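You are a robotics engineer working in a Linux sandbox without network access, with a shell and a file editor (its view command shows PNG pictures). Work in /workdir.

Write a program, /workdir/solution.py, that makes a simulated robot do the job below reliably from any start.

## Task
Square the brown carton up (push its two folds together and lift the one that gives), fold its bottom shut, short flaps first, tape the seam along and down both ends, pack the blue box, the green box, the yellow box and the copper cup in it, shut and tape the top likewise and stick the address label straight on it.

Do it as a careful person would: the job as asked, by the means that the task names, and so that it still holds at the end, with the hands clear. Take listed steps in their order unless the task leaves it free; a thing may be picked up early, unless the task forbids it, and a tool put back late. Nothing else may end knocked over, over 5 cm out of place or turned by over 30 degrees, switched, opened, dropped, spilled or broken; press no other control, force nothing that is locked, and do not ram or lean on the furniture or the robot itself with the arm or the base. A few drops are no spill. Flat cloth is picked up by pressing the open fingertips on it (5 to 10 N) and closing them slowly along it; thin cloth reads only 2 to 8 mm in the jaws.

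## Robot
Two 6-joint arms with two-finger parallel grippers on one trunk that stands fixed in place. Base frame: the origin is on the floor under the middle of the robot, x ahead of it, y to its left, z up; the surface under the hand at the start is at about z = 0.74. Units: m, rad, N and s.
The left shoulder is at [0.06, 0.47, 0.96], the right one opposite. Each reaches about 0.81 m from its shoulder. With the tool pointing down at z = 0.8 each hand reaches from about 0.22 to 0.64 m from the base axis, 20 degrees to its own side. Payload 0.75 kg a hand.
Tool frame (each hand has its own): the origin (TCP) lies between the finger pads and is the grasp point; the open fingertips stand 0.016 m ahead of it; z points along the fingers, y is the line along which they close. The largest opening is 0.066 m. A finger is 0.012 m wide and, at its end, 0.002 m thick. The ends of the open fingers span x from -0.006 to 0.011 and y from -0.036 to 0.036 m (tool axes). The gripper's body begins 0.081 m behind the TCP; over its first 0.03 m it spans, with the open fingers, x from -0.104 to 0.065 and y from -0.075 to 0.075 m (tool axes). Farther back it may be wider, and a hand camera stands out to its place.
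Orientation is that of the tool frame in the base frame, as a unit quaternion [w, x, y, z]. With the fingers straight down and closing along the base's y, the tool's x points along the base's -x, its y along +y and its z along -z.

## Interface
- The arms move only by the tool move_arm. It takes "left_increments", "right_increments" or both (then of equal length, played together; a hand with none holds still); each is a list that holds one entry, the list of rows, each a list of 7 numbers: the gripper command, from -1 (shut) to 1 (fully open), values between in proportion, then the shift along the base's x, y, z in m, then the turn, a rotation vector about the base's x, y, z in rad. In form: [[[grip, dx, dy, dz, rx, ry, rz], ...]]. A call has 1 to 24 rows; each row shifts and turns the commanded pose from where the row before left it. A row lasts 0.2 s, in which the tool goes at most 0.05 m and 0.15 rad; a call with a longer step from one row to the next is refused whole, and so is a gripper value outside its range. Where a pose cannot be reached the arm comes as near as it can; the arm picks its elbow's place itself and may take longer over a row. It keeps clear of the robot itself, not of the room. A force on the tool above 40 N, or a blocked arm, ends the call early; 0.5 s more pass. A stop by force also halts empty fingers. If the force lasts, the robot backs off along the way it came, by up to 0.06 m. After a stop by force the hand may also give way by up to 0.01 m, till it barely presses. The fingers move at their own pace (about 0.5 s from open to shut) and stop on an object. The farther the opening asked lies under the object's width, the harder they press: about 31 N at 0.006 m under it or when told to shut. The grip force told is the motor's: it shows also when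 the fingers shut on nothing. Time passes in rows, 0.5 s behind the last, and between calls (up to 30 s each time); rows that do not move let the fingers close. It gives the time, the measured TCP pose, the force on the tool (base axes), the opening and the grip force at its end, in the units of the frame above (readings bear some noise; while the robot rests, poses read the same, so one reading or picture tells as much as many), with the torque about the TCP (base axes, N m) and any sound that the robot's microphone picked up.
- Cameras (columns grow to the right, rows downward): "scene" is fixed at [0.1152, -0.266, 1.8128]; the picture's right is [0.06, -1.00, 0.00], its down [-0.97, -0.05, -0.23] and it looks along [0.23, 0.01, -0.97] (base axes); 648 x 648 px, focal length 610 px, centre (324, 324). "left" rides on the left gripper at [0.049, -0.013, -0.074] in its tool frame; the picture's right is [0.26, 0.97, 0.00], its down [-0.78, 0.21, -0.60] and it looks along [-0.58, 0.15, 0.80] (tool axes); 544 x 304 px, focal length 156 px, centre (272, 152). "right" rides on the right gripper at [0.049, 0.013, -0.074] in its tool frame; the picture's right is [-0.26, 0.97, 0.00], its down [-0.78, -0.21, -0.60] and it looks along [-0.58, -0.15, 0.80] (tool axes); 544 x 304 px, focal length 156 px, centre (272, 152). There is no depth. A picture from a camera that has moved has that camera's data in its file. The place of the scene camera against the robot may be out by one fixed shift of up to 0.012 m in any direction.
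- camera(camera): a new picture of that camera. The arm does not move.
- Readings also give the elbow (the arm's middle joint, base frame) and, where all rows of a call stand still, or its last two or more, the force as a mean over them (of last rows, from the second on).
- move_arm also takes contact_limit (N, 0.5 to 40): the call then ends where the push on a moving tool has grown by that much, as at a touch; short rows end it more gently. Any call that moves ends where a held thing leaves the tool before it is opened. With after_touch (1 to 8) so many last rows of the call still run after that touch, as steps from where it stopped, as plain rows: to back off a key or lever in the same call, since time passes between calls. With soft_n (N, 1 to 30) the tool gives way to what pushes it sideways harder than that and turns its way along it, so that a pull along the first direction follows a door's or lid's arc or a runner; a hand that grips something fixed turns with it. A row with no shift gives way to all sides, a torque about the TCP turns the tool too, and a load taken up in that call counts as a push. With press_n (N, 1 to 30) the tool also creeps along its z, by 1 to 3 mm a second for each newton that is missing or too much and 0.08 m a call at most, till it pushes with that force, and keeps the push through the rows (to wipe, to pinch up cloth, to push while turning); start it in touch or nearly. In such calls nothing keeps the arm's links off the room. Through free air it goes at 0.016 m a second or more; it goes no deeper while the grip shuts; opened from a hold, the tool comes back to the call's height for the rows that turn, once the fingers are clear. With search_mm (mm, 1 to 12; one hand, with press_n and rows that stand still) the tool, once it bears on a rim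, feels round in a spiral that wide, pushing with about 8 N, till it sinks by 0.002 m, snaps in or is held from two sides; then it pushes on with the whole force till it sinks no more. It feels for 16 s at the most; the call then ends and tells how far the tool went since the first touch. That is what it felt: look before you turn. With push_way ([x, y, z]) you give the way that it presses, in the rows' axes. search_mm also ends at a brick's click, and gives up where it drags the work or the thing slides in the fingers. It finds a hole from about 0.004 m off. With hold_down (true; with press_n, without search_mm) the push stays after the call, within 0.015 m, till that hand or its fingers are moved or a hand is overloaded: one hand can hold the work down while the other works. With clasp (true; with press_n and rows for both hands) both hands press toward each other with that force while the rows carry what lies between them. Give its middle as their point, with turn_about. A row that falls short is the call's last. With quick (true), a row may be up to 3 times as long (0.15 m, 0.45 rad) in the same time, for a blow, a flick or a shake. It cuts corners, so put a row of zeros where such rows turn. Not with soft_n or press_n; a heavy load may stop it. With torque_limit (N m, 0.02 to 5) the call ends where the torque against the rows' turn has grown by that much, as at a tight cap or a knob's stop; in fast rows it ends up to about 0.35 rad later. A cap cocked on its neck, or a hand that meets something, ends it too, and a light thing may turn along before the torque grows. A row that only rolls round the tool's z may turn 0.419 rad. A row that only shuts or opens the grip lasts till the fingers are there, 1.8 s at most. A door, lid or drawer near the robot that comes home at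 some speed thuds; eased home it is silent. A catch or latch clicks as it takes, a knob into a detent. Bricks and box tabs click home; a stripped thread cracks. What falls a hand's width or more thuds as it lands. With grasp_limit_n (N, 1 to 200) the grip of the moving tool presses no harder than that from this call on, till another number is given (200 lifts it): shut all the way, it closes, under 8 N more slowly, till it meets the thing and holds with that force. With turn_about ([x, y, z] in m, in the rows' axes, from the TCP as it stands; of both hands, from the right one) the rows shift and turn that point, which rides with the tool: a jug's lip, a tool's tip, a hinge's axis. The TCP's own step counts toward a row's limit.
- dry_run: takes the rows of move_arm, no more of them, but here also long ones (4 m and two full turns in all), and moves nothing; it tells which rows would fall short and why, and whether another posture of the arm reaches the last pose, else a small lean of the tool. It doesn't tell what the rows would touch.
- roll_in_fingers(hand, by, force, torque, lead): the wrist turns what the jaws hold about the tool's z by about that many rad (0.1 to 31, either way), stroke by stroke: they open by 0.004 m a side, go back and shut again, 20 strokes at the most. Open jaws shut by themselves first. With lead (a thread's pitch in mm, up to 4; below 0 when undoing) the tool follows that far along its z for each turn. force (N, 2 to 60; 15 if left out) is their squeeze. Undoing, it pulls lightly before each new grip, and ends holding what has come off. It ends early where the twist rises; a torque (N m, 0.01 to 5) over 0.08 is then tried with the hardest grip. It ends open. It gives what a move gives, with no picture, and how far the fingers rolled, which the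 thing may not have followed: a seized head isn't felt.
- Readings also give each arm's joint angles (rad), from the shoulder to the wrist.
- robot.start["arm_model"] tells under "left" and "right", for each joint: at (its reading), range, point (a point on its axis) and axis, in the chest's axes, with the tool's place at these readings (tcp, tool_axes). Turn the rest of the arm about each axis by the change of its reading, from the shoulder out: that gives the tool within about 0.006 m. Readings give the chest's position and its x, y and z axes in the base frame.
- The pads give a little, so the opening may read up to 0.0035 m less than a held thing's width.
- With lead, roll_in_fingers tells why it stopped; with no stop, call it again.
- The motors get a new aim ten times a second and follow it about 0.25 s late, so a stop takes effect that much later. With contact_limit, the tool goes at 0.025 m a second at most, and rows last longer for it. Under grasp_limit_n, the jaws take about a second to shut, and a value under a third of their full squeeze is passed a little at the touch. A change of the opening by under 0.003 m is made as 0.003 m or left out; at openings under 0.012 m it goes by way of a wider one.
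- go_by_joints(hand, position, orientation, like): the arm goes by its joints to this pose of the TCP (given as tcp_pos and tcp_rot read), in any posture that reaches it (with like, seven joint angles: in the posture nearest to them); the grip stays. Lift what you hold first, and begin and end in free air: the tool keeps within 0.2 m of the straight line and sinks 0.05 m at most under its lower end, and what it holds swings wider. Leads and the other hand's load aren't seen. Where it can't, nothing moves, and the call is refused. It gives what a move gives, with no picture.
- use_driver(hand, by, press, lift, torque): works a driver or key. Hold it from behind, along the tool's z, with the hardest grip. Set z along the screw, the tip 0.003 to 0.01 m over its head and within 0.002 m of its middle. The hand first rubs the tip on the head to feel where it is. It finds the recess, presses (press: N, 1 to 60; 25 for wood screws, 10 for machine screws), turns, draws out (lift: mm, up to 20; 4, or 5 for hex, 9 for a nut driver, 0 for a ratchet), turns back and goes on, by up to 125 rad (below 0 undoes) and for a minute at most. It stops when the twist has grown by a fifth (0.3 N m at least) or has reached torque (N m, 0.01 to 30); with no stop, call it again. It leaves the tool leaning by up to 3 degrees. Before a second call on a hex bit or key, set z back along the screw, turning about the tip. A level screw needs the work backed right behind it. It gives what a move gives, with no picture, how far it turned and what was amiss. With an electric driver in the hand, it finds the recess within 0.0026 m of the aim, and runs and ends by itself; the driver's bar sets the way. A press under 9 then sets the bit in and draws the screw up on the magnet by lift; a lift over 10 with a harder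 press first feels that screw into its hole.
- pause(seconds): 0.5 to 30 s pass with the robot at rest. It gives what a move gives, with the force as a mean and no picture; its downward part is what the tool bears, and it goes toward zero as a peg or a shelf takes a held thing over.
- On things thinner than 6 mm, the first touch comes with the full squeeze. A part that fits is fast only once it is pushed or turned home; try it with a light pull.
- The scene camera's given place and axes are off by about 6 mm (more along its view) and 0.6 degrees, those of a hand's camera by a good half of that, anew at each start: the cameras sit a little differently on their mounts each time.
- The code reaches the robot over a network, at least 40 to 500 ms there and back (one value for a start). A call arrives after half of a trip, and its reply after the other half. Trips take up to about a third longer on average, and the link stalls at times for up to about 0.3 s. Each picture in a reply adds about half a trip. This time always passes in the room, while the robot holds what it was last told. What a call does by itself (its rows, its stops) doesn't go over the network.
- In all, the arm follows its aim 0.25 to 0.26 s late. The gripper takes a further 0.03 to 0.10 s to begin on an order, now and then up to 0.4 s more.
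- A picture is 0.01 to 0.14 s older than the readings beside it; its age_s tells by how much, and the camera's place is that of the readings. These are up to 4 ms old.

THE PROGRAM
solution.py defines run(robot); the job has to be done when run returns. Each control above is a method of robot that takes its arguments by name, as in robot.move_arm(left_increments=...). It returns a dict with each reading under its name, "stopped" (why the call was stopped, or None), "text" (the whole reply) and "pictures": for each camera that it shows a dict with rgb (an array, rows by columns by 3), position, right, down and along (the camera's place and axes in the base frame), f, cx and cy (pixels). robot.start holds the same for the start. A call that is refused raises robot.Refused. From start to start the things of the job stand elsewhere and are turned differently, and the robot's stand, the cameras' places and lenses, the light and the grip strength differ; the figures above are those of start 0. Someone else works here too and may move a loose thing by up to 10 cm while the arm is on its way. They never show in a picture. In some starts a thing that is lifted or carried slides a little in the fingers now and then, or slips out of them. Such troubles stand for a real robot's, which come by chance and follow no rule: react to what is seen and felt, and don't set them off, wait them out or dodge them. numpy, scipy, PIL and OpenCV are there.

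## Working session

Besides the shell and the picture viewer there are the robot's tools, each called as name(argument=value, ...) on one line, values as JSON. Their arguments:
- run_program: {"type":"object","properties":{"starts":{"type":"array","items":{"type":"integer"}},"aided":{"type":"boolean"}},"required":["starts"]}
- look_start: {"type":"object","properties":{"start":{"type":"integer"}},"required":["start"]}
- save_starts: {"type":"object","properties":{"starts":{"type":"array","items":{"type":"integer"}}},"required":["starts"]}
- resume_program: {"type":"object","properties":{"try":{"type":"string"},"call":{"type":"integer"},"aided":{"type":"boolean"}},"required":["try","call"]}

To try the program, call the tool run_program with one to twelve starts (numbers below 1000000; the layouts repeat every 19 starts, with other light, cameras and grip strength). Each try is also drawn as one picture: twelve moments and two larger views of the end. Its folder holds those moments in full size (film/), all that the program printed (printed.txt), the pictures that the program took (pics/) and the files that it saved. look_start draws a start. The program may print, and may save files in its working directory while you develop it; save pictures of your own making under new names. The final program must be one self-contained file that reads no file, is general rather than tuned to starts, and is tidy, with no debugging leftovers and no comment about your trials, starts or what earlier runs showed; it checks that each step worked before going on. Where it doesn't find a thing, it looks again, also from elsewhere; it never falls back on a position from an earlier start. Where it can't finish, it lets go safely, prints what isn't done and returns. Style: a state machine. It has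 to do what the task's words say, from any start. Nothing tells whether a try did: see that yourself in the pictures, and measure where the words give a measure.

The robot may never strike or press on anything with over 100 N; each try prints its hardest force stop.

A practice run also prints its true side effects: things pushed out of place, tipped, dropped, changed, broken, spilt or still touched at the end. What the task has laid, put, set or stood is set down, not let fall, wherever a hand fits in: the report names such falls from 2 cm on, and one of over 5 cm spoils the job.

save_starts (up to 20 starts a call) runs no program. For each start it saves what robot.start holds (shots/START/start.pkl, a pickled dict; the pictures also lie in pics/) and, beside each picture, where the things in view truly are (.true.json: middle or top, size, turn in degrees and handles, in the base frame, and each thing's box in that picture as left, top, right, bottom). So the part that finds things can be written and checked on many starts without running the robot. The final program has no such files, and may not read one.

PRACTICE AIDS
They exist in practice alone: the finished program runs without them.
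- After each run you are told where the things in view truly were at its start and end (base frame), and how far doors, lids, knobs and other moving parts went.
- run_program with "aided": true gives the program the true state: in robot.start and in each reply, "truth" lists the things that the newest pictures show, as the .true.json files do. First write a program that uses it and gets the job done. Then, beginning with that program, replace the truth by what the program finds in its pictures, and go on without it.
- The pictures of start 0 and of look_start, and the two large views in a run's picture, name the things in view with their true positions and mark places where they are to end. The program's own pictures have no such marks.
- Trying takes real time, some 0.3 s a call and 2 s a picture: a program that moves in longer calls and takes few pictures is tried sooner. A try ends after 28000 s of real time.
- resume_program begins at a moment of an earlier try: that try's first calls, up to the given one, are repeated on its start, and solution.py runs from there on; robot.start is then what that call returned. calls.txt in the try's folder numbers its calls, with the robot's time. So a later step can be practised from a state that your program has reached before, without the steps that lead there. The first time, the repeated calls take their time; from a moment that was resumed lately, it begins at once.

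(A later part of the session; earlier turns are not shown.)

```bash
cd /workdir && (tools/vall 0 0 1 2 3 4 5 6 7 8 9 10 11 12 13 14 15 16 17 18 > /tmp/v0.txt 2>&1 &) ; cat src/50_bench.py src/55_items.py
```

```text
# ---------------------------------------------------------------- knowing the table

HOME = vec(-0.6, -0.6, 1.9, 0, 1.84, 0)
JOINT_SPREAD = rad([1.5, 1, 1, 4, 2, 3])
BEFORE_LOOKING = [(pose((0.5, 0, TABLE)), (0.5, 0.8, 0.09)), (pose((0.75, -0.2, 0.87), turn(Y * 0.3)), (0.14, 0.3, 0.2))]


class Bench:
    """The things on the table, and the cameras that keep track of them."""

    def __init__(self, body):
        self.body = body
        self.cameras = {arm: Camera(arm) for arm in (None, *body.arms)}
        self.carton, self.feeder, self.gun, self.leaflet = Carton(angle=FLAT), Feeder(), Gun(), Leaflet()
        self.items, self.label = make_items(), Thing("label", 2 * LABEL_HALF, WHITE)
        self.area = self.near_edge = None
        self.unknown = BEFORE_LOOKING
        self.chance = np.random.default_rng(1)

    @property
    def all(self):
        return [self.carton, self.feeder, self.gun, *self.items, self.leaflet]

    def known(self, *left_out):
        return [thing for thing in self.all if thing.T is not None and thing not in left_out]

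    def solids(self, *left_out):
        return Solids([ROBOT_PLATE, ROBOT_POST, *ARM_FEET, *self.unknown] + [box for thing in self.known(*left_out) for box in thing.boxes()])

    def park(self, *arms):
        for arm in arms or self.body.arms:
            if np.abs(arm.read_joints - HOME).max() > 0.2:
                self.body.travel(arm, HOME + arm.offsets, self.solids())

    def look(self, arm=None):
        """A view from the scene camera or from that of an arm."""
        camera = self.cameras[arm]
        picture = self.body.call("camera", camera=camera.name)["pictures"][camera.name]
        return View(camera, picture, [ROBOT_PLATE] + [box for other in self.body.arms if other is not arm for box in other.boxes()])

    def agreement(self, thing, view):
        return view.agreement(thing, [piece for other in self.known(thing) for piece in other.parts()])

    def refine(self, thing, view, *knobs):
        """Fit the thing to the view; True if it is then seen where it is thought to be."""
        adjust([view], [thing], [table_knob(thing), *knobs], self.known(thing))
        share, count = self.agreement(thing, view)
        return share > 0.55 and count > 12

    def search(self, thing, view):
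        """Look for the thing all over the view; its pose stays as it was if it is not there."""
        before = thing.T
        thing.T = pose((0.4, -0.1, TABLE)) if before is None else before
        others = self.known(thing) if thing is self.leaflet else self.known(self.carton, *self.items) if thing in self.items else []
        fixed = [piece for other in others for piece in other.parts()]
        for _ in range(2):
            match = view.search(thing, thing.guesses(*thing.T[:2, 3]), self.area, fixed)
        if match > thing.least_match and (thing is self.leaflet or self.refine(thing, view)):
            return True
        thing.T = before
        return False

    def locate(self, thing, view):
        """Bring the thing's pose up to date; False if the view does not show it."""
        before = thing.T
        if self.refine(thing, view):
            return True
        thing.T = before
        return self.search(thing, view)

    def look_closely(self, arm, thing):
        """Bring the thing's pose up to date with the camera of the hand that is over it. If that does not show it,
        the scene camera has to look again, and is then believed."""
        before = thing.T
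        if not self.refine(thing, self.look(arm)):
            thing.T, thing.missed = before, not thing.missed
        else:
            thing.missed = False
        if thing.missed or np.linalg.norm((thing.T - before)[:3, 3]) > 0.012:
            raise Setback(f"the {thing.name} is not where it was")

    def refresh(self):
        """Get the arms out of sight and bring all that the scene camera shows up to date."""
        self.park()
        view, carton = self.look(), self.carton
        before = carton.T, carton.angle
        if not self.fit_carton(view):
            carton.T, carton.angle = before
            raise Setback("the carton is not to be seen")
        for thing in self.known(carton, self.leaflet):
            share, count = self.agreement(thing, view)
            if share < 0.5 and count > 25:
                self.locate(thing, view)
        return view

    def glance(self):
        """Fit the carton anew while a hand is on it; it is then known to be near where it was."""
        carton, kept = self.carton, copy.deepcopy(vars(self.carton))
        if not self.refine(carton, self.look(), *self.carton_knobs()):
            vars(carton).update(kept)

    def confirm(self, thing):
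        """Before a hand touches the thing: make sure that nobody has moved it."""
        share, count = self.agreement(thing, self.look())
        if share < 0.45 and count > 25:
            raise Setback(f"the {thing.name} is not where it was")

    def fit_flaps(self):
        """Find out how far the upper long flaps are shut."""
        view, carton = self.look(), self.carton
        fits, start = [], carton.T
        for near, far in itertools.product(rad([90, 55, 25, 0]), repeat=2):
            carton.T, carton.long[carton.upper_end, -1], carton.long[carton.upper_end, 1] = start, near, far
            self.refine(carton, view, *self.carton_knobs())
            fits.append((self.agreement(carton, view)[0], copy.deepcopy(vars(carton))))
            if fits[-1][0] > 0.9:
                break
        vars(carton).update(max(fits, key=lambda fit: fit[0])[1])

    def carton_knobs(self):
        carton = self.carton
        loose = [key for key in FLAPS if carton.angle > rad(20) and carton.long[key] != SQUARE]
        return [flap_knob(carton.long, key, 0.05) for key in loose] + [number_knob(carton, "angle", 0.2 * (not carton.rigid), carton.angle)]

    def fit_carton(self, view):
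        """Fit place and, while the tube can still shear, angle of the carton; from where it was, else from anywhere."""
        carton, expected = self.carton, self.carton.T
        for angle in [None, carton.angle] + ([] if carton.rigid else list(rad([90, 70, 50, 30, 15, 110, 2]))):
            if angle is not None:
                carton.angle = angle
                view.search(carton, carton.guesses(*carton.T[:2, 3]), self.area, [])
                carton.T = min(carton.twins(), key=lambda T: np.linalg.norm((T - expected)[:3, :3]))
            for _ in range(2):
                self.refine(carton, view, *self.carton_knobs())
            if self.agreement(carton, view)[0] > 0.7:
                return True
        return False

    def find_table(self, view):
        """The cells that belong to the table, and where its near edge is."""
        bright = cv2.morphologyEx(np.uint8(view.on_table(view.mask(WHITE)) > 0.5), cv2.MORPH_OPEN, np.ones((5, 5)))
        self.near_edge = GRID_X[np.argmax(bright[:, (GRID_Y > -0.4) & (GRID_Y < 0.3)].mean(1) > 0.2)]
        self.area = (GRID[..., 0] > self.near_edge - 0.02) & (GRID[..., 0] < 0.75) & (GRID[..., 1] < 0.45)

    def peek(self, arm, target, facing=Z):
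        """Look at a point of a surface that faces some way with a hand's camera, from a place chosen by chance."""
        solids = self.solids()
        for _ in range(1000):
            way = heading(bearing(target - arm.shoulder) + self.chance.uniform(-1.6, 1.6))
            R = leaning(way, self.chance.uniform(0, 0.9)) @ turn(Z * self.chance.uniform(-1.5, 1.5))
            sight = R @ unit(vec(-0.3, 0, 1))
            T = pose(target + sight * self.chance.uniform(0.14, 0.26) / min(sight[2], -0.5), R)
            seen_from = unit((T @ self.cameras[arm].mount)[:3, 3] - target) if facing is not Z else Z
            choice = seen_from @ facing > 0.45 and arm.choose(T[None, None], np.zeros(1), solids, FULL_OPENING)
            if choice and choice.score > 0.6:
                try:
                    self.body.travel(arm, choice.joints[0], solids)
                except Setback:
                    continue
                self.body.grip(arm, FULL_OPENING)
                return self.look(arm)
        raise Setback(f"the {arm.side} camera has no place to look from")

    def arm_knobs(self, arm):
        return [number_knob(arm, "offsets", JOINT_SPREAD, np.zeros(6)),
                pose_knob(arm, "base", arm.read_base, [0.004] * 3 + [0.003, 0.003, 0], arm.read_base)]

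    def camera_knob(self, arm):
        camera = self.cameras[arm]
        if arm is None:
            return pose_knob(camera, "mount", camera.given, [0.01] * 3 + [0.01] * 3, camera.given)
        return pose_knob(camera, "mount", pose(FINGERTIP), [0.0002] * 3 + [0.005] * 3)

    def survey(self):
        """Find all things, and learn from many views of them how arms and cameras differ from their readings."""
        body = self.body
        self.park()
        scene = self.look()
        self.find_table(scene)
        for thing in self.all:
            self.search(thing, scene)
        if self.carton.T is None:
            raise Setback("the carton is not to be seen")
        self.unknown = BEFORE_LOOKING[:1 if self.leaflet.T is not None else 2]
        left_fold, right_fold = apply(self.carton.T, [(-0.11, -HALF_WIDTH, 0), (0.26, -HALF_WIDTH, 0)])
        targets = {body.right: [(left_fold + right_fold) / 2] * 7 + [right_fold - Y * 0.08] * 3,
                   body.left: [left_fold] * 7 + [left_fold + Y * 0.18] * 3}
        views = [scene]
        for arm, points in targets.items():
            mine = []
            for point in points:
                mine.append(self.peek(arm, point))
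                if len(mine) <= 3:
                    adjust(mine[-1:], [Fingers(arm)], [pose_knob(self.cameras[arm], "mount", pose(), [0.003] * 3 + [0] * 3)])
            self.park(arm)
            adjust(mine, [self.carton], self.arm_knobs(arm), reaches=(40, 25, 15, 8))
            views += mine
        if self.agreement(self.carton, self.look())[0] < 0.55:
            raise Setback("the carton was moved")
        self.calibrate(views, (8, 5))
        for thing in self.all:
            if thing.T is None and not any(self.search(thing, view) for view in views[::-1]) and thing is not self.leaflet:
                raise Setback(f"the {thing.name} is not to be seen")
        self.calibrate(views, (5, 3, 3))
        if np.median([self.agreement(self.carton, view)[0] for view in views]) < 0.7:
            raise Setback("the cameras do not agree")
        self.search(self.leaflet, scene)
        self.find_table(scene)
        self.unknown = []
        body.rebase(*body.arms)

    def calibrate(self, views, reaches):
        things = self.known(self.leaflet)
        knobs = [knob for arm in self.body.arms for knob in self.arm_knobs(arm)]
        adjust(views, things, knobs + [self.camera_knob(arm) for arm in self.cameras] + [table_knob(thing) for thing in things],
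               reaches=reaches)
# ---------------------------------------------------------------- picking and placing

# Items that are in the way go to the left; from one arm to the other they go by way of the middle.
STORE, HANDOVER = vec(0.34, 0.27, 0), vec(0.36, 0.04, 0)
ITEM_SPACING = 0.036
WORK_AREA = (planar(0.45, -0.25, 0), vec(0.3, 0.25, 0.05))


def azimuths(item):
    return rad(np.arange(0, 360, 20)) if item.round else (0, math.pi)


def any_grips(item):
    """Tool poses in the item's frame that take it by its middle, and their costs."""
    grips, costs = [], []
    askew = rad([(0, 0)] if item.round else [(0, 0), (10, 0), (-10, 0), (0, 15), (0, -15), (0, 25), (0, -25)])
    for azimuth, tilt, (roll, skew), flip in itertools.product(azimuths(item), rad([0, 15, 30, 45, 55]), askew, (0, math.pi)):
        if 2 * item.half[1] / math.cos(skew) + 0.012 * abs(skew) > FULL_OPENING - 0.01:
            continue
        way = heading(azimuth)
        height = max(item.half[2] - 0.02, 0.008 + 0.007 * math.sin(tilt) + 0.03 * abs(roll) - item.half[2])
        grip = tips_at(way * 0.008 * math.sin(tilt) + Z * height, turn(way * roll) @ leaning(way, tilt) @ turn(Z * flip))
        grips.append(planar(0, 0, skew, 0) @ grip)
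        costs.append(0.3 * tilt + 2 * abs(roll) + 1.2 * abs(skew))
    return np.array(grips), np.array(costs)


def as_held(item, grip):
    """A box that is taken askew turns square between the closing fingers."""
    return grip if item.round else planar(0, 0, -wrap(bearing(grip[:3, 1]) - SQUARE, math.pi), 0) @ grip


def open_for(item):
    return min(2 * item.half[1] + 0.024, FULL_OPENING)


def descents(down):
    """For each tool pose, the path that comes down to it."""
    above = down.copy()
    above[:, :3, 3] += Z * 0.05 - down[:, :3, 2] * 0.02
    return np.stack([above, down], 1)


def load_balls(item, grip):
    """The item as balls in the frame of the tool that holds it."""
    radius = np.linalg.norm(item.half[1:])
    centres = np.linspace(-1, 1, 3)[:, None] * X * max(item.half[0] - radius / 2, 0)
    return np.column_stack([apply(np.linalg.inv(grip), centres), np.full(3, radius)])


def check_hold(arm, item):
    if abs(arm.width - 2 * item.half[1]) > 0.008:
        raise Setback(f"the {item.name} is not between the fingers")


def take(bench, arm, item, grip, way):
    """Go over the item, look at it once more, grip it and lift it."""
    body, solids = bench.body, bench.solids(item)
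    bench.park(body.other(arm))
    choice = arm.choose(descents(item.T @ grip[None]), 0, solids, open_for(item), (way,))
    if choice is None:
        raise Setback(f"the {item.name} is out of reach")
    body.reach(arm, choice, open_for(item), solids + item.boxes())
    bench.look_closely(arm, item)
    down = item.T @ grip
    body.go({arm: moved(down, Z * 0.026 - down[:3, 2] * 0.005)}, fix=2, within=0.0015)
    body.go({arm: down}, pace=0.01, fix=2, within=0.0015)
    body.grip(arm, 0)
    check_hold(arm, item)
    arm.held = item, as_held(item, grip)
    arm.load = load_balls(*arm.held)
    body.go({arm: moved(down, Z * 0.06)}, pace=0.015, fix=1, within=0.005)
    check_hold(arm, item)


def set_down(body, arm, item, down):
    """Lower the held item to the tool pose down and open the fingers."""
    check_hold(arm, item)
    body.move({arm: moved(down, Z * 0.006)}, pace=0.01, fix=2, within=0.0015)
    body.move({arm: down}, pace=0.003, fix=1, within=0.0015)
    arm.load, arm.held = NO_LOAD, None
    body.grip(arm, min(2 * item.half[1] + 0.012, FULL_OPENING))


def free_places(bench, item, near, zone=()):
    """Poses for the item with room all round it, the nearest to a point first."""
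    spots = GRID[::6, ::6].reshape(-1, 3)
    spots = spots[(spots[:, 0] > bench.near_edge + 0.06) & (spots[:, 0] < 0.56) & (np.abs(spots[:, 1] - 0.1) < 0.26)]
    solids = bench.solids(item) + zone
    spots = spots[solids.distance(spots + Z * 0.01) > item.half[1] + ITEM_SPACING]
    for x, y, _ in sorted(spots, key=lambda spot: np.linalg.norm(flat(spot - near))):
        for yaw in rad([0, 60, 120, 30, 90, 150] if not item.round else [0, 90]):
            T = item.at(x, y, yaw)
            if solids.gap([(T, item.half)]) > ITEM_SPACING:
                yield T
                yield T @ pose(R=turn(Z * math.pi))


def plan_transfer(bench, item, goals):
    """The arm, the grip and the way down with which the item gets to the first of the goals that it can."""
    solids, (grips, costs) = bench.solids(item), any_grips(item)
    worth = {(arm, way): arm.rate(descents(item.T @ grips), solids, open_for(item), (way,))[0] - costs
             for way in (False, True) for arm in bench.body.arms}
    held = np.array([as_held(item, grip) for grip in grips])
    for goal in itertools.islice(goals, 400 * any(np.isfinite(scores).any() for scores in worth.values())):
        for (arm, way), scores in worth.items():
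            able = np.flatnonzero(np.isfinite(scores) & (scores > scores.max() - 0.3))
            choice = len(able) and arm.choose(descents(goal @ held[able]), scores.max() - scores[able], solids, open_for(item), (way,))
            if choice and choice.score > 0.5:
                return arm, grips[able[choice.index]], choice
    return None


def deliver(bench, arm, choice):
    body, (item, grip) = bench.body, arm.held
    body.travel(arm, choice.joints[0], bench.solids(item), gently=True)
    item.T = choice.poses[1] @ np.linalg.inv(grip)
    set_down(body, arm, item, choice.poses[1])
    body.go({arm: choice.poses[0]}, fix=1, within=0.005)


def let_go(bench, arm, keep=False):
    """Get the hand clear. An item that it holds is set down at a free place; with keep, the fingers stay shut."""
    body = bench.body
    body.rebase(arm)
    if arm.held and abs(arm.width - 2 * arm.held[0].half[1]) > 0.008:
        arm.held = None
    if not keep and not arm.held:
        arm.load = NO_LOAD
        body.grip(arm, min(arm.width + 0.012, FULL_OPENING))
    if np.abs(arm.read_joints - HOME).max() > 0.2:
        body.back_off(arm)
    if arm.held:
        item, grip = arm.held
        choice = next(filter(None, (arm.choose(descents(T @ grip[None]), 0, bench.solids(item), open_for(item), (arm.flipped,))
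                                    for T in free_places(bench, item, item.T[:3, 3]))), None)
        if choice is None:
            raise Setback(f"there is no place for the {item.name}")
        deliver(bench, arm, choice)


def transfer(bench, item, goals):
    """Carry the item to one of the goals, or else nearer to where both arms can get at it; False if it cannot be moved."""
    def from_handover(T):
        return np.linalg.norm(flat(T[:3, 3] - HANDOVER))

    nearer = (T for T in free_places(bench, item, HANDOVER) if from_handover(T) < from_handover(item.T) - 0.03)
    plan = plan_transfer(bench, item, goals) or plan_transfer(bench, item, nearer)
    if plan:
        arm, grip, choice = plan
        take(bench, arm, item, grip, choice.joints[0, 4] < 0)
        deliver(bench, arm, choice)
    return bool(plan)


def store_one(bench, items, zone):
    """Move one of the items to the side, out of the zone; False if none of them can be moved."""
    return any(transfer(bench, item, free_places(bench, item, STORE, zone)) for item in sorted(items, key=lambda item: -item.T[1, 3]))


def slide_path(thing, goal):
    return [thing.T, *between(thing.T, goal, steps(thing.T, goal, 0.03, 0.15))]


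def slide(bench, arm, thing, goal, opening=FULL_OPENING):
    """Press the open fingertips on the thing's upper side and draw it to the goal; False if the arm cannot."""
    body, paths, costs = bench.body, [], []
    for azimuth, tilt in itertools.product(rad(np.arange(0, 360, 15)), rad([0, 20, 40, 55])):
        R = leaning(heading(azimuth), tilt)
        grip = np.linalg.inv(thing.T) @ tips_at(apply(thing.T, thing.top) + Z * 0.006 * math.sin(tilt), R)
        if thing is bench.carton or abs(grip[1, 1]) * opening / 2 < thing.half[1] - 0.007:
            path = [T @ grip for T in slide_path(thing, goal)]
            paths.append([moved(path[0], Z * 0.05), *path, moved(path[-1], Z * 0.05)])
            costs.append(0.3 * tilt)
    choice = arm.choose(paths, np.array(costs), bench.solids(thing), opening) if paths else None
    if choice is None:
        return False
    bench.park(body.other(arm))
    body.reach(arm, choice, opening, bench.solids())
    bench.confirm(thing)
    body.go({arm: moved(choice.poses[1], Z * 0.003)}, pace=0.01, fix=2, within=0.0015)
    body.press(arm, -Z, 9, choice.poses[2:-1], pace=0.008)
    for _ in range(2):
        body.press(arm, -Z, 9, [choice.poses[-2]], wait=1, pace=0.008)
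    thing.T = goal
    body.go({arm: moved(arm.aim, Z * 0.05)}, fix=1, within=0.005)
    return True


def within_reach(bench, item):
    """Whether a hand could take the item, were the other loose things out of its way."""
    solids, (grips, costs) = bench.solids(bench.carton, *bench.items), any_grips(item)
    return item.round or any(arm.choose(descents(item.T @ grips), costs, solids, open_for(item)) for arm in bench.body.arms)


def draw_nearer(bench, item):
    """Slide a box that cannot be gripped to where it can; False if there is no such way."""
    solids, (grips, costs) = bench.solids(item), any_grips(item)
    for far, way, spin in itertools.product((0.03, 0.06, 0.09), rad([180, 210, 150, 240, 120]), rad([0, -30, 30, -60, 60])):
        goal = moved(item.T @ pose(R=turn(Z * spin)), heading(way) * far)
        if solids.gap([(T, item.half) for T in slide_path(item, goal)[1:]]) > 0.006:
            for arm in bench.body.arms:
                choice = arm.choose(descents(goal @ grips), costs, solids, open_for(item))
                if choice and choice.score > 0.6 and slide(bench, arm, item, goal, 0.045):
                    return True
    return False


def make_room(bench, item, zone):
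    """For an item that no hand can get at: move a neighbour away, or else the item itself."""
    around = [(item.T, item.half + 0.03)]
    neighbours = [other for other in bench.items if other is not item and Solids(around).gap(other.boxes()) < 0.03]
    if not store_one(bench, neighbours, zone + around) and (item.round or not draw_nearer(bench, item)):
        raise Setback(f"there is no way to move the {item.name}")


def items_in(bench, zone):
    return [item for item in bench.items if Solids(zone).gap(item.boxes()) < 0.014]


def clear_one(bench, zone):
    """Take a step towards having no item in the zone; False if there is none."""
    inside = items_in(bench, zone)
    if inside and not store_one(bench, inside, zone):
        make_room(bench, inside[0], zone)
    return bool(inside)
```

```bash
cd /workdir && cat src/58_squaring.py src/60_turning.py
```

```text
# ---------------------------------------------------------------- squaring

FENCE_GAP, FENCE_UNTIL, OVERBENT = 0.005, 85, 135
LIFT_ANGLES = (2, 6, 10, 14, 18, 24, 32, 42, 54, 66, 76, 85, 95, 105, 115, 125, 135)
Squaring = namedtuple("Squaring", "place frame fence lifter")


def table_frame(carton):
    """For the carton on its front wall: the frame on the table under the left fold, with x towards the right fold."""
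    return planar(*apply(carton.T, X * -INNER_LENGTH / 2)[:2], bearing(carton.T[:3, 0]))


def lifter_pose(frame, angle, flip, overdrive=0.0):
    """The open right hand with one fingertip against the right fold, at an angle (degrees) of the walls.
    As they rise that fingertip goes down the wall, clear of the slit at the fold, till the other one bears on top."""
    tilt, below = np.interp(angle, (40, 76), (30, 18)), np.interp(angle, (2, 42, 85), (0.0005, 0.003, 0.0176))
    R = leaning(-X, rad(tilt)) @ turn(Z * flip * math.pi / 2)
    fold = vec(INNER_LENGTH + INNER_WIDTH * math.cos(rad(angle)), 0, CARD + INNER_WIDTH * math.sin(rad(angle)))
    outwards = np.interp(angle, (2, 90), (0, CARD)) - below * math.tan(rad(min(tilt, 90 - angle)))
    tip = fold + vec(outwards - overdrive, 0, -below)
    return frame @ tips_at(tip + R[:, 1] * np.sign(R[2, 1]) * FULL_OPENING / 2, R)


def plan_fence(arm, carton, frame, solids):
    """How the shut left hand stands on the table as a stop for the left fold: first with the edge of its fingertips
    as high as the crease, so that a push opens the fold, then leaning back out of the wall's way."""
    paths, costs = [], []
    risen = Solids(carton.as_if(angle=rad(FENCE_UNTIL)).boxes())
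    for skew, tilt in itertools.product(rad([0, -15, 15, -30, 30, -45, 45]), rad([45, 52, 58])):
        first, last = (frame @ tips_at(X * -FENCE_GAP + Z * 0.01 * math.sin(lean) - R @ X * -0.0055, R)
                       for lean in (rad(20), tilt) for R in [leaning(heading(skew), lean)])
        if arm.hand_gap(last, risen, 0) > 0.008:
            paths.append([moved(first, Z * 0.05), first, last, moved(last, Z * 0.06 - last[:3, 2] * 0.015 - frame[:3, 0] * 0.05)])
            costs.append(0.4 * abs(skew) + 0.3 * tilt)
    return arm.choose(paths, np.array(costs), solids, 0)


def plan_lifter(arm, carton, frame, solids):
    start, paths = deg(carton.angle), []
    for flip in (1, -1):
        behind = lifter_pose(frame, start, flip, -0.01)
        paths.append([moved(behind, Z * 0.06), behind] + [lifter_pose(frame, angle, flip) for angle in LIFT_ANGLES if angle > start])
    return arm.choose(paths, 0, solids, FULL_OPENING)


def plan_squaring(body, carton, solids):
    """How the hands raise the walls, with no fence if these stand high enough; None if there is no room."""
    if solids.gap(carton.as_if(angle=rad(OVERBENT)).boxes()) < 0.006 + FENCE_GAP:
        return None
    for aside in (0, -0.035):
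        frame, needs_fence = table_frame(carton) @ pose(Y * aside), carton.angle < rad(62)
        lifter = plan_lifter(body.right, carton, frame, solids)
        fence = plan_fence(body.left, carton, frame, solids) if lifter and needs_fence else None
        if lifter and lifter.score > 0.45 and (not needs_fence or fence and fence.score > 0.2 - 3 * abs(aside)):
            return Squaring(carton.T, frame, fence, lifter)
    return None


def squaring_place(bench, solids):
    """The plan for the nearest pose of the carton in which it can be squared; None if there is none."""
    body, carton = bench.body, bench.carton
    places = [resting(x, y, yaw, ON_FRONT) for x, y, yaw in itertools.product(
        np.arange(max(0.32, bench.near_edge + 0.09), 0.5, 0.02), np.arange(-0.26, 0.02, 0.01), rad(np.arange(-110, -69, 5)))]
    here = corners(carton.boxes())
    places.sort(key=lambda T: np.abs(apply(T @ np.linalg.inv(carton.T), here) - here).mean())
    plans = [(plan_squaring(body, carton.as_if(T), solids) for T in places[::step]) for step in (3, 1)]
    return plan_squaring(body, carton, solids) or next((
        plan for margin, some in zip((0.012, 0.004), plans) for plan in filter(None, some)
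        if all(plan_squaring(body, carton.as_if(moved(plan.place, Y * shift)), solids) for shift in (margin, -margin))
        and clear_path(carton, slide_path(carton, plan.place), solids) > margin / 3), None)


def squaring_room(bench, plan):
    """The boxes that the carton, on its way and when it rises, and the left arm take up."""
    carton = bench.carton
    return ([box for T in slide_path(carton, plan.place) for box in carton.as_if(T).boxes()]
            + carton.as_if(plan.place, rad(OVERBENT)).boxes()
            + [box for q in (plan.fence.joints[1:3] if plan.fence else []) for box in bench.body.left.boxes(q)])


def raise_walls(bench, plan):
    """Push the folds together, lift the right one and bend the walls past square for a while."""
    body, carton = bench.body, bench.carton
    left, right = body.arms
    _, frame, fence, lifter = plan
    along, flip, start = frame[:3, 0], (1, -1)[lifter.index], deg(carton.angle)
    if fence:
        body.reach(left, fence, 0, bench.solids())
        body.go({left: moved(fence.poses[1], Z * 0.004)}, pace=0.01, fix=2)
        body.go({left: moved(fence.poses[1], Z * -0.003)}, pace=0.003, fix=1, loose=Z)
        frame = moved(frame, -along * FENCE_GAP)
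    body.reach(right, lifter, FULL_OPENING, bench.solids())
    bench.confirm(carton)
    body.go({right: moved(lifter.poses[1], Z * 0.004)}, pace=0.01, fix=2)
    for overdrive in (-0.012, -0.005, 0.002):
        body.go({right: lifter_pose(frame, start, flip, overdrive)}, pace=0.003, fix=2, within=0.0007, loose=along)
    for angle in [start] + [angle for angle in LIFT_ANGLES if start < angle <= FENCE_UNTIL]:
        overdrive = np.interp(angle, (2, 16, 24, 42), (0.01, 0.014, 0.012, 0.004))
        if fence and 30 < angle < 70:
            body.go({left: moved(between(*fence.poses[1:3], 30)[min(int(angle) - 30, 29)], Z * -0.005)})
        body.go({right: lifter_pose(frame, angle, flip, overdrive)}, pace=0.008, fix=1, within=0.002, loose=along)
    carton.T, carton.angle = moved(carton.T, (frame - plan.frame)[:3, 3]), max(carton.angle, rad(FENCE_UNTIL))
    body.shift({right: Z * -0.005}, pace=0.003)
    if fence:
        body.go({left: fence.poses[3]})
        bench.park(left)
    arc = [angle for angle in LIFT_ANGLES if angle > deg(carton.angle)]
    for angle in arc:
        body.go({right: moved(lifter_pose(frame, angle, flip), Z * -0.005)}, pace=0.01, fix=1, within=0.002, loose=Z)
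    body.call("pause", seconds=20)
    for angle in arc[-2::-1] + [FENCE_UNTIL]:
        body.go({right: moved(lifter_pose(frame, angle, flip, -0.004), Z * 0.004)}, pace=0.012, fix=1, within=0.003)
    body.go({right: [moved(right.aim, along * 0.02 + Z * height) for height in (0.006, 0.065)]}, fix=1, within=0.005)
# ---------------------------------------------------------------- moving and turning the carton

CLASP_OPENING, CLASP_SQUEEZE = 0.04, 0.011
PINCH_OPENING = 0.05


def carton_path(carton, goal, held, hop, late=0.0):
    """Poses of the carton, led by its point held, to the goal. If it is to rest on another face there, the edge
    between the two faces is drawn to its last place while that point rises over it; then it rolls over this edge.
    The share late of the drawing is left for the roll."""
    start = carton.T
    down, new_down = -start[2, :3], -goal[2, :3]
    rolls = abs(down @ new_down) < 0.5
    edge, axis, peak = held, X, 0.0
    if rolls:
        points = corners(carton.shape())
        edge, axis = sum(d * (points @ d).max() for d in (down, new_down)), goal[:3, :3] @ np.cross(new_down, down)
        peak = math.atan2((edge - held) @ new_down, (edge - held) @ down)
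    first, last, yaw = apply(start, edge), apply(goal, edge), wrap(bearing(start[:3, 0]) - bearing(goal[:3, 0]))

    def rolled(angle):
        return swung(goal, last, axis * (angle - math.pi / 2)) if rolls else goal

    path = [start]
    for part in np.linspace(0, 1, 2 + int(max(peak / 0.18, abs(yaw) / 0.25, np.linalg.norm(last - first) / 0.04))):
        to_go = 1 - part ** (2 if rolls else 1)
        path.append(moved(swung(rolled(peak * part), last, Z * yaw * to_go), flat(first - last) * (late + (1 - late) * to_go) + Z * hop))
    if rolls:
        path += [moved(rolled(peak + (math.pi / 2 - peak) * part), flat(first - last) * late * (1 - part) + Z * (hop + (0.003 - hop) * part))
                 for part in (0.25, 0.5, 0.75, 1)]
    return np.array(path + [goal])


def clear_path(carton, path, solids):
    """Least distance between the carton, all along the path, and the solids."""
    return solids.gap([box for T in path[1:] for box in placed(T, carton.shape())])


def flap_grips(arm, carton, flap):
    """Tool poses in the carton's frame that pinch the edge of the long flap with this frame, and their costs."""
    own, grips, costs = Solids(carton.shape()), [], []
    for slant, place, flip in itertools.product(rad(np.arange(-60, 61, 15)), (-0.07, -0.035, 0, 0.035, 0.07), (1, -1)):
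        grips.append(flap @ pose((place, 0, FLAP - 0.01), axes(-Z * math.cos(slant) + X * math.sin(slant), y=flip * Y)))
        costs.append(0.15 * abs(slant) + 3 * abs(place))
    free = arm.hand_gap(np.array(grips), own, PINCH_OPENING) > 0.008
    return np.array(grips)[free], np.array(costs)[free]


def plan_pinch(arm, carton, goal, solids):
    """How one hand takes a long flap and leads the carton to the goal, and the carton's path; None if it cannot.
    To be stood up, it is taken by its upper flap, which bends outwards under the load."""
    lying, end, plans = carton.way in (ON_FRONT, ON_BACK), carton.upper_end, []
    for side in [int(np.sign(carton.T[2, 1]))] if lying else [1, -1]:
        path = carton_path(carton, goal, LONG_HINGE * vec(0, side, end), 0.01 if lying else 0.002)
        if clear_path(carton, path, solids) > 0.004:
            flap = carton.flap(True, end, side) @ pose(R=turn(X * end * rad(-12) * lying))
            grips, costs = flap_grips(arm, carton, flap)
            away = pose(flap[:3, 2] * 0.04)
            choice = arm.choose(np.concatenate([[path[0] @ away], path, [goal @ away]])[None] @ grips[:, None], costs, solids, PINCH_OPENING)
            plans += [(choice, path)] if choice else []
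    return max(plans, key=lambda plan: plan[0].score, default=None)


def pinch_and_lead(bench, arm, choice, goal):
    body = bench.body
    body.reach(arm, choice, PINCH_OPENING, bench.solids())
    bench.confirm(bench.carton)
    body.go({arm: choice.poses[1]}, pace=0.012, fix=2, within=0.0015)
    body.grip(arm, 0)
    if arm.width < 0.0008:
        raise Setback("the flap is not between the fingers")
    for T in choice.poses[2:-1]:
        body.go({arm: T}, pace=0.015, fix=1, within=0.002)
    bench.carton.T = goal
    body.grip(arm, PINCH_OPENING)
    body.go({arm: choice.poses[-1]}, fix=1, within=0.005)


def plan_clasp(arm, carton, path, held, solids):
    """How the fingertips of one hand press on an end wall, at the height of the point held, all along the carton's path."""
    own, paths, costs = Solids(carton.shape()), [], []
    wall = carton.wall(False, np.sign(carton.T[1, 0] * arm.shoulder[1]))
    out = wall[:3, 1]
    for slant, round_, flip in itertools.product(rad([10, 20, 30, 40]), rad(np.arange(0, 360, 15)), (1, -1)):
        across = turn(out * round_) @ Z
        R = axes(-out * math.cos(slant) + across * math.sin(slant), y=flip * np.cross(out, across))
        grip = pose(apply(wall, Y * CARD / 2) + held - R @ vec(0.011 if R[:, 0] @ out < 0 else -0.006, 0, 0.016), R)
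        if arm.hand_gap(grip, own, CLASP_OPENING) > 0.006:
            apart = moved(grip, out * 0.025)
            paths.append(np.concatenate([[path[0] @ apart], path @ grip, [path[-1] @ apart]]))
            costs.append(0.6 * slant)
    return arm.choose(paths, np.array(costs), solids, CLASP_OPENING)


def clasp_and_lead(bench, plan, goal):
    body = bench.body

    def axis(i):
        return unit(plan[body.left].poses[i, :3, 3] - plan[body.right].poses[i, :3, 3])

    def hands(i, gap):
        return {arm: moved(choice.poses[i], -arm.sign * gap * axis(i)) for arm, choice in plan.items()}

    for arm, choice in plan.items():
        body.reach(arm, choice, CLASP_OPENING, bench.solids())
    bench.confirm(bench.carton)
    body.go(hands(1, 0.012), fix=1)
    body.go(hands(1, 0.003), pace=0.005, fix=1, within=0.0015)
    for i in range(1, len(plan[body.left].poses) - 1):
        body.go(hands(i, -CLASP_SQUEEZE), pace=0.008, fix=1, within=0.002, loose=axis(i))
    bench.carton.T = goal
    body.go(hands(-2, 0.008), pace=0.005)
    body.go(hands(-1, 0.005), pace=0.01, fix=1, within=0.004)


def swept(carton, path, plan):
    """The boxes that the carton and the arms take up on their way."""
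    return ([box for T in path for box in placed(T, carton.shape())]
            + [box for arm, choice in plan.items() for q in choice.joints for box in arm.boxes(q)])


def lay_on_side(bench):
    """Roll the carton, between both hands, from its legs onto a long wall, with its open end towards the robot."""
    body, carton, solids = bench.body, bench.carton, bench.solids(bench.carton, *bench.items)
    now, goals, best = bearing(carton.T[:3, 0]), [], (0, None)
    for x, y, yaw in itertools.product(np.arange(0.33, 0.5, 0.02), np.arange(-0.26, -0.11, 0.03), rad([-45, -55, -65, -75, -88])):
        both = [resting(x, y, now + wrap(yaw - now, math.pi), way) for way in (ON_FRONT, ON_BACK)]
        goals.append(max(both, key=lambda T: T[0, 2]))
    goals.sort(key=lambda T: np.linalg.norm(T[:2, 3] - carton.T[:2, 3]) + 0.1 * abs(wrap(bearing(T[:3, 0]) - now)))
    for late, goal in itertools.product((0, 0.3, 0.55), goals):
        if best[0] > (0.3 if late else 0.6):
            break
        held = goal[2, :3] * 0.035
        path, lying = carton_path(carton, goal, held, 0.006, late), carton.as_if(goal)
        room = clear_path(carton, path, solids)
        if room < 0.004 or corners(lying.boxes())[:, 0].min() < bench.near_edge - 0.03:
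            continue
        plan = {body.left: plan_clasp(body.left, carton, path, held, solids)}
        if least_score(plan.values()) > best[0]:
            plan[body.right] = plan_clasp(body.right, carton, path, held, solids)
        score = min(least_score(plan.values()), room / 0.02)
        if score > best[0] and any(plan_pinch(body.right, lying, T, solids) for T in standing_near(lying, UPRIGHT)):
            best = (score, (path, plan))
    if best[1] is None:
        raise Setback("there is no room to turn the carton over")
    path, plan = best[1]
    if not clear_one(bench, swept(carton, path, plan)):
        clasp_and_lead(bench, plan, path[-1])


def standing_near(carton, way):
    """Poses near by in which the lying carton could be stood up."""
    x, y = carton.T[:2, 3]
    return [resting(x + dx, y + dy, bearing(carton.T[:3, 0]) + spin, way)
            for dx, dy, spin in itertools.product((-0.03, 0, -0.06, 0.03, 0.06), (0, -0.04, 0.04), rad([0, 20, -20])) if x + dx > 0.33]


def best_places(bench, way, yaws, worth):
    """Poses in which the carton could rest that way with its seam at the yaws (degrees), and their worth.
    The best come first: those that are near and amid other good ones."""
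    carton, solids = bench.carton, bench.solids(bench.carton, *bench.items)
    now = bearing(carton.T[:3, 0])
    spans = np.arange(max(0.32, bench.near_edge + 0.08), 0.5, 0.02), np.arange(-0.3, -0.05, 0.02), rad(yaws)
    poses = [resting(x, y, now + wrap(yaw - now, math.pi), way) for x, y, yaw in itertools.product(*spans)]
    scores = np.array([max(worth(carton.as_if(T), solids), 0) if solids.gap(placed(T, carton.shape())) > 0.012 else 0 for T in poses])
    around = uniform_filter(scores.reshape([len(span) for span in spans]), 3, mode=("constant", "constant", "nearest")).ravel()
    rank = np.minimum(scores, around) - np.array([np.linalg.norm(T[:2, 3] - carton.T[:2, 3]) for T in poses]) / 2
    return [(scores[i], poses[i]) for i in np.argsort(-rank) if scores[i] > 0]


def bring(bench, way, yaws, worth):
    """True if the carton rests that way where worth(carton, solids) is good enough; if not, take a step towards that."""
    body, carton, solids = bench.body, bench.carton, bench.solids(bench.carton, *bench.items)
    present = worth(carton, solids) if carton.way == way else -np.inf
    if present > 0.45:
        return True
    if {carton.way, way} == {BOTTOM_UP, UPRIGHT}:
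        lay_on_side(bench)
        return False
    anywhere = [(0, T) for T in standing_near(carton, way) if carton.way != way]
    for score, goal in best_places(bench, way, yaws, worth) + anywhere:
        if present > max(score - 0.2, 0):
            return True
        if carton.shut:
            if slide(bench, body.right, carton, goal):
                return False
            continue
        for arm in (body.right, body.left):
            plan = plan_pinch(arm, carton, goal, solids)
            if plan and plan[0].score > 0.3:
                choice, path = plan
                if not clear_one(bench, swept(carton, path, {arm: choice})):
                    pinch_and_lead(bench, arm, choice, goal)
                return False
    raise Setback("the carton cannot be brought to a place to work at")
```

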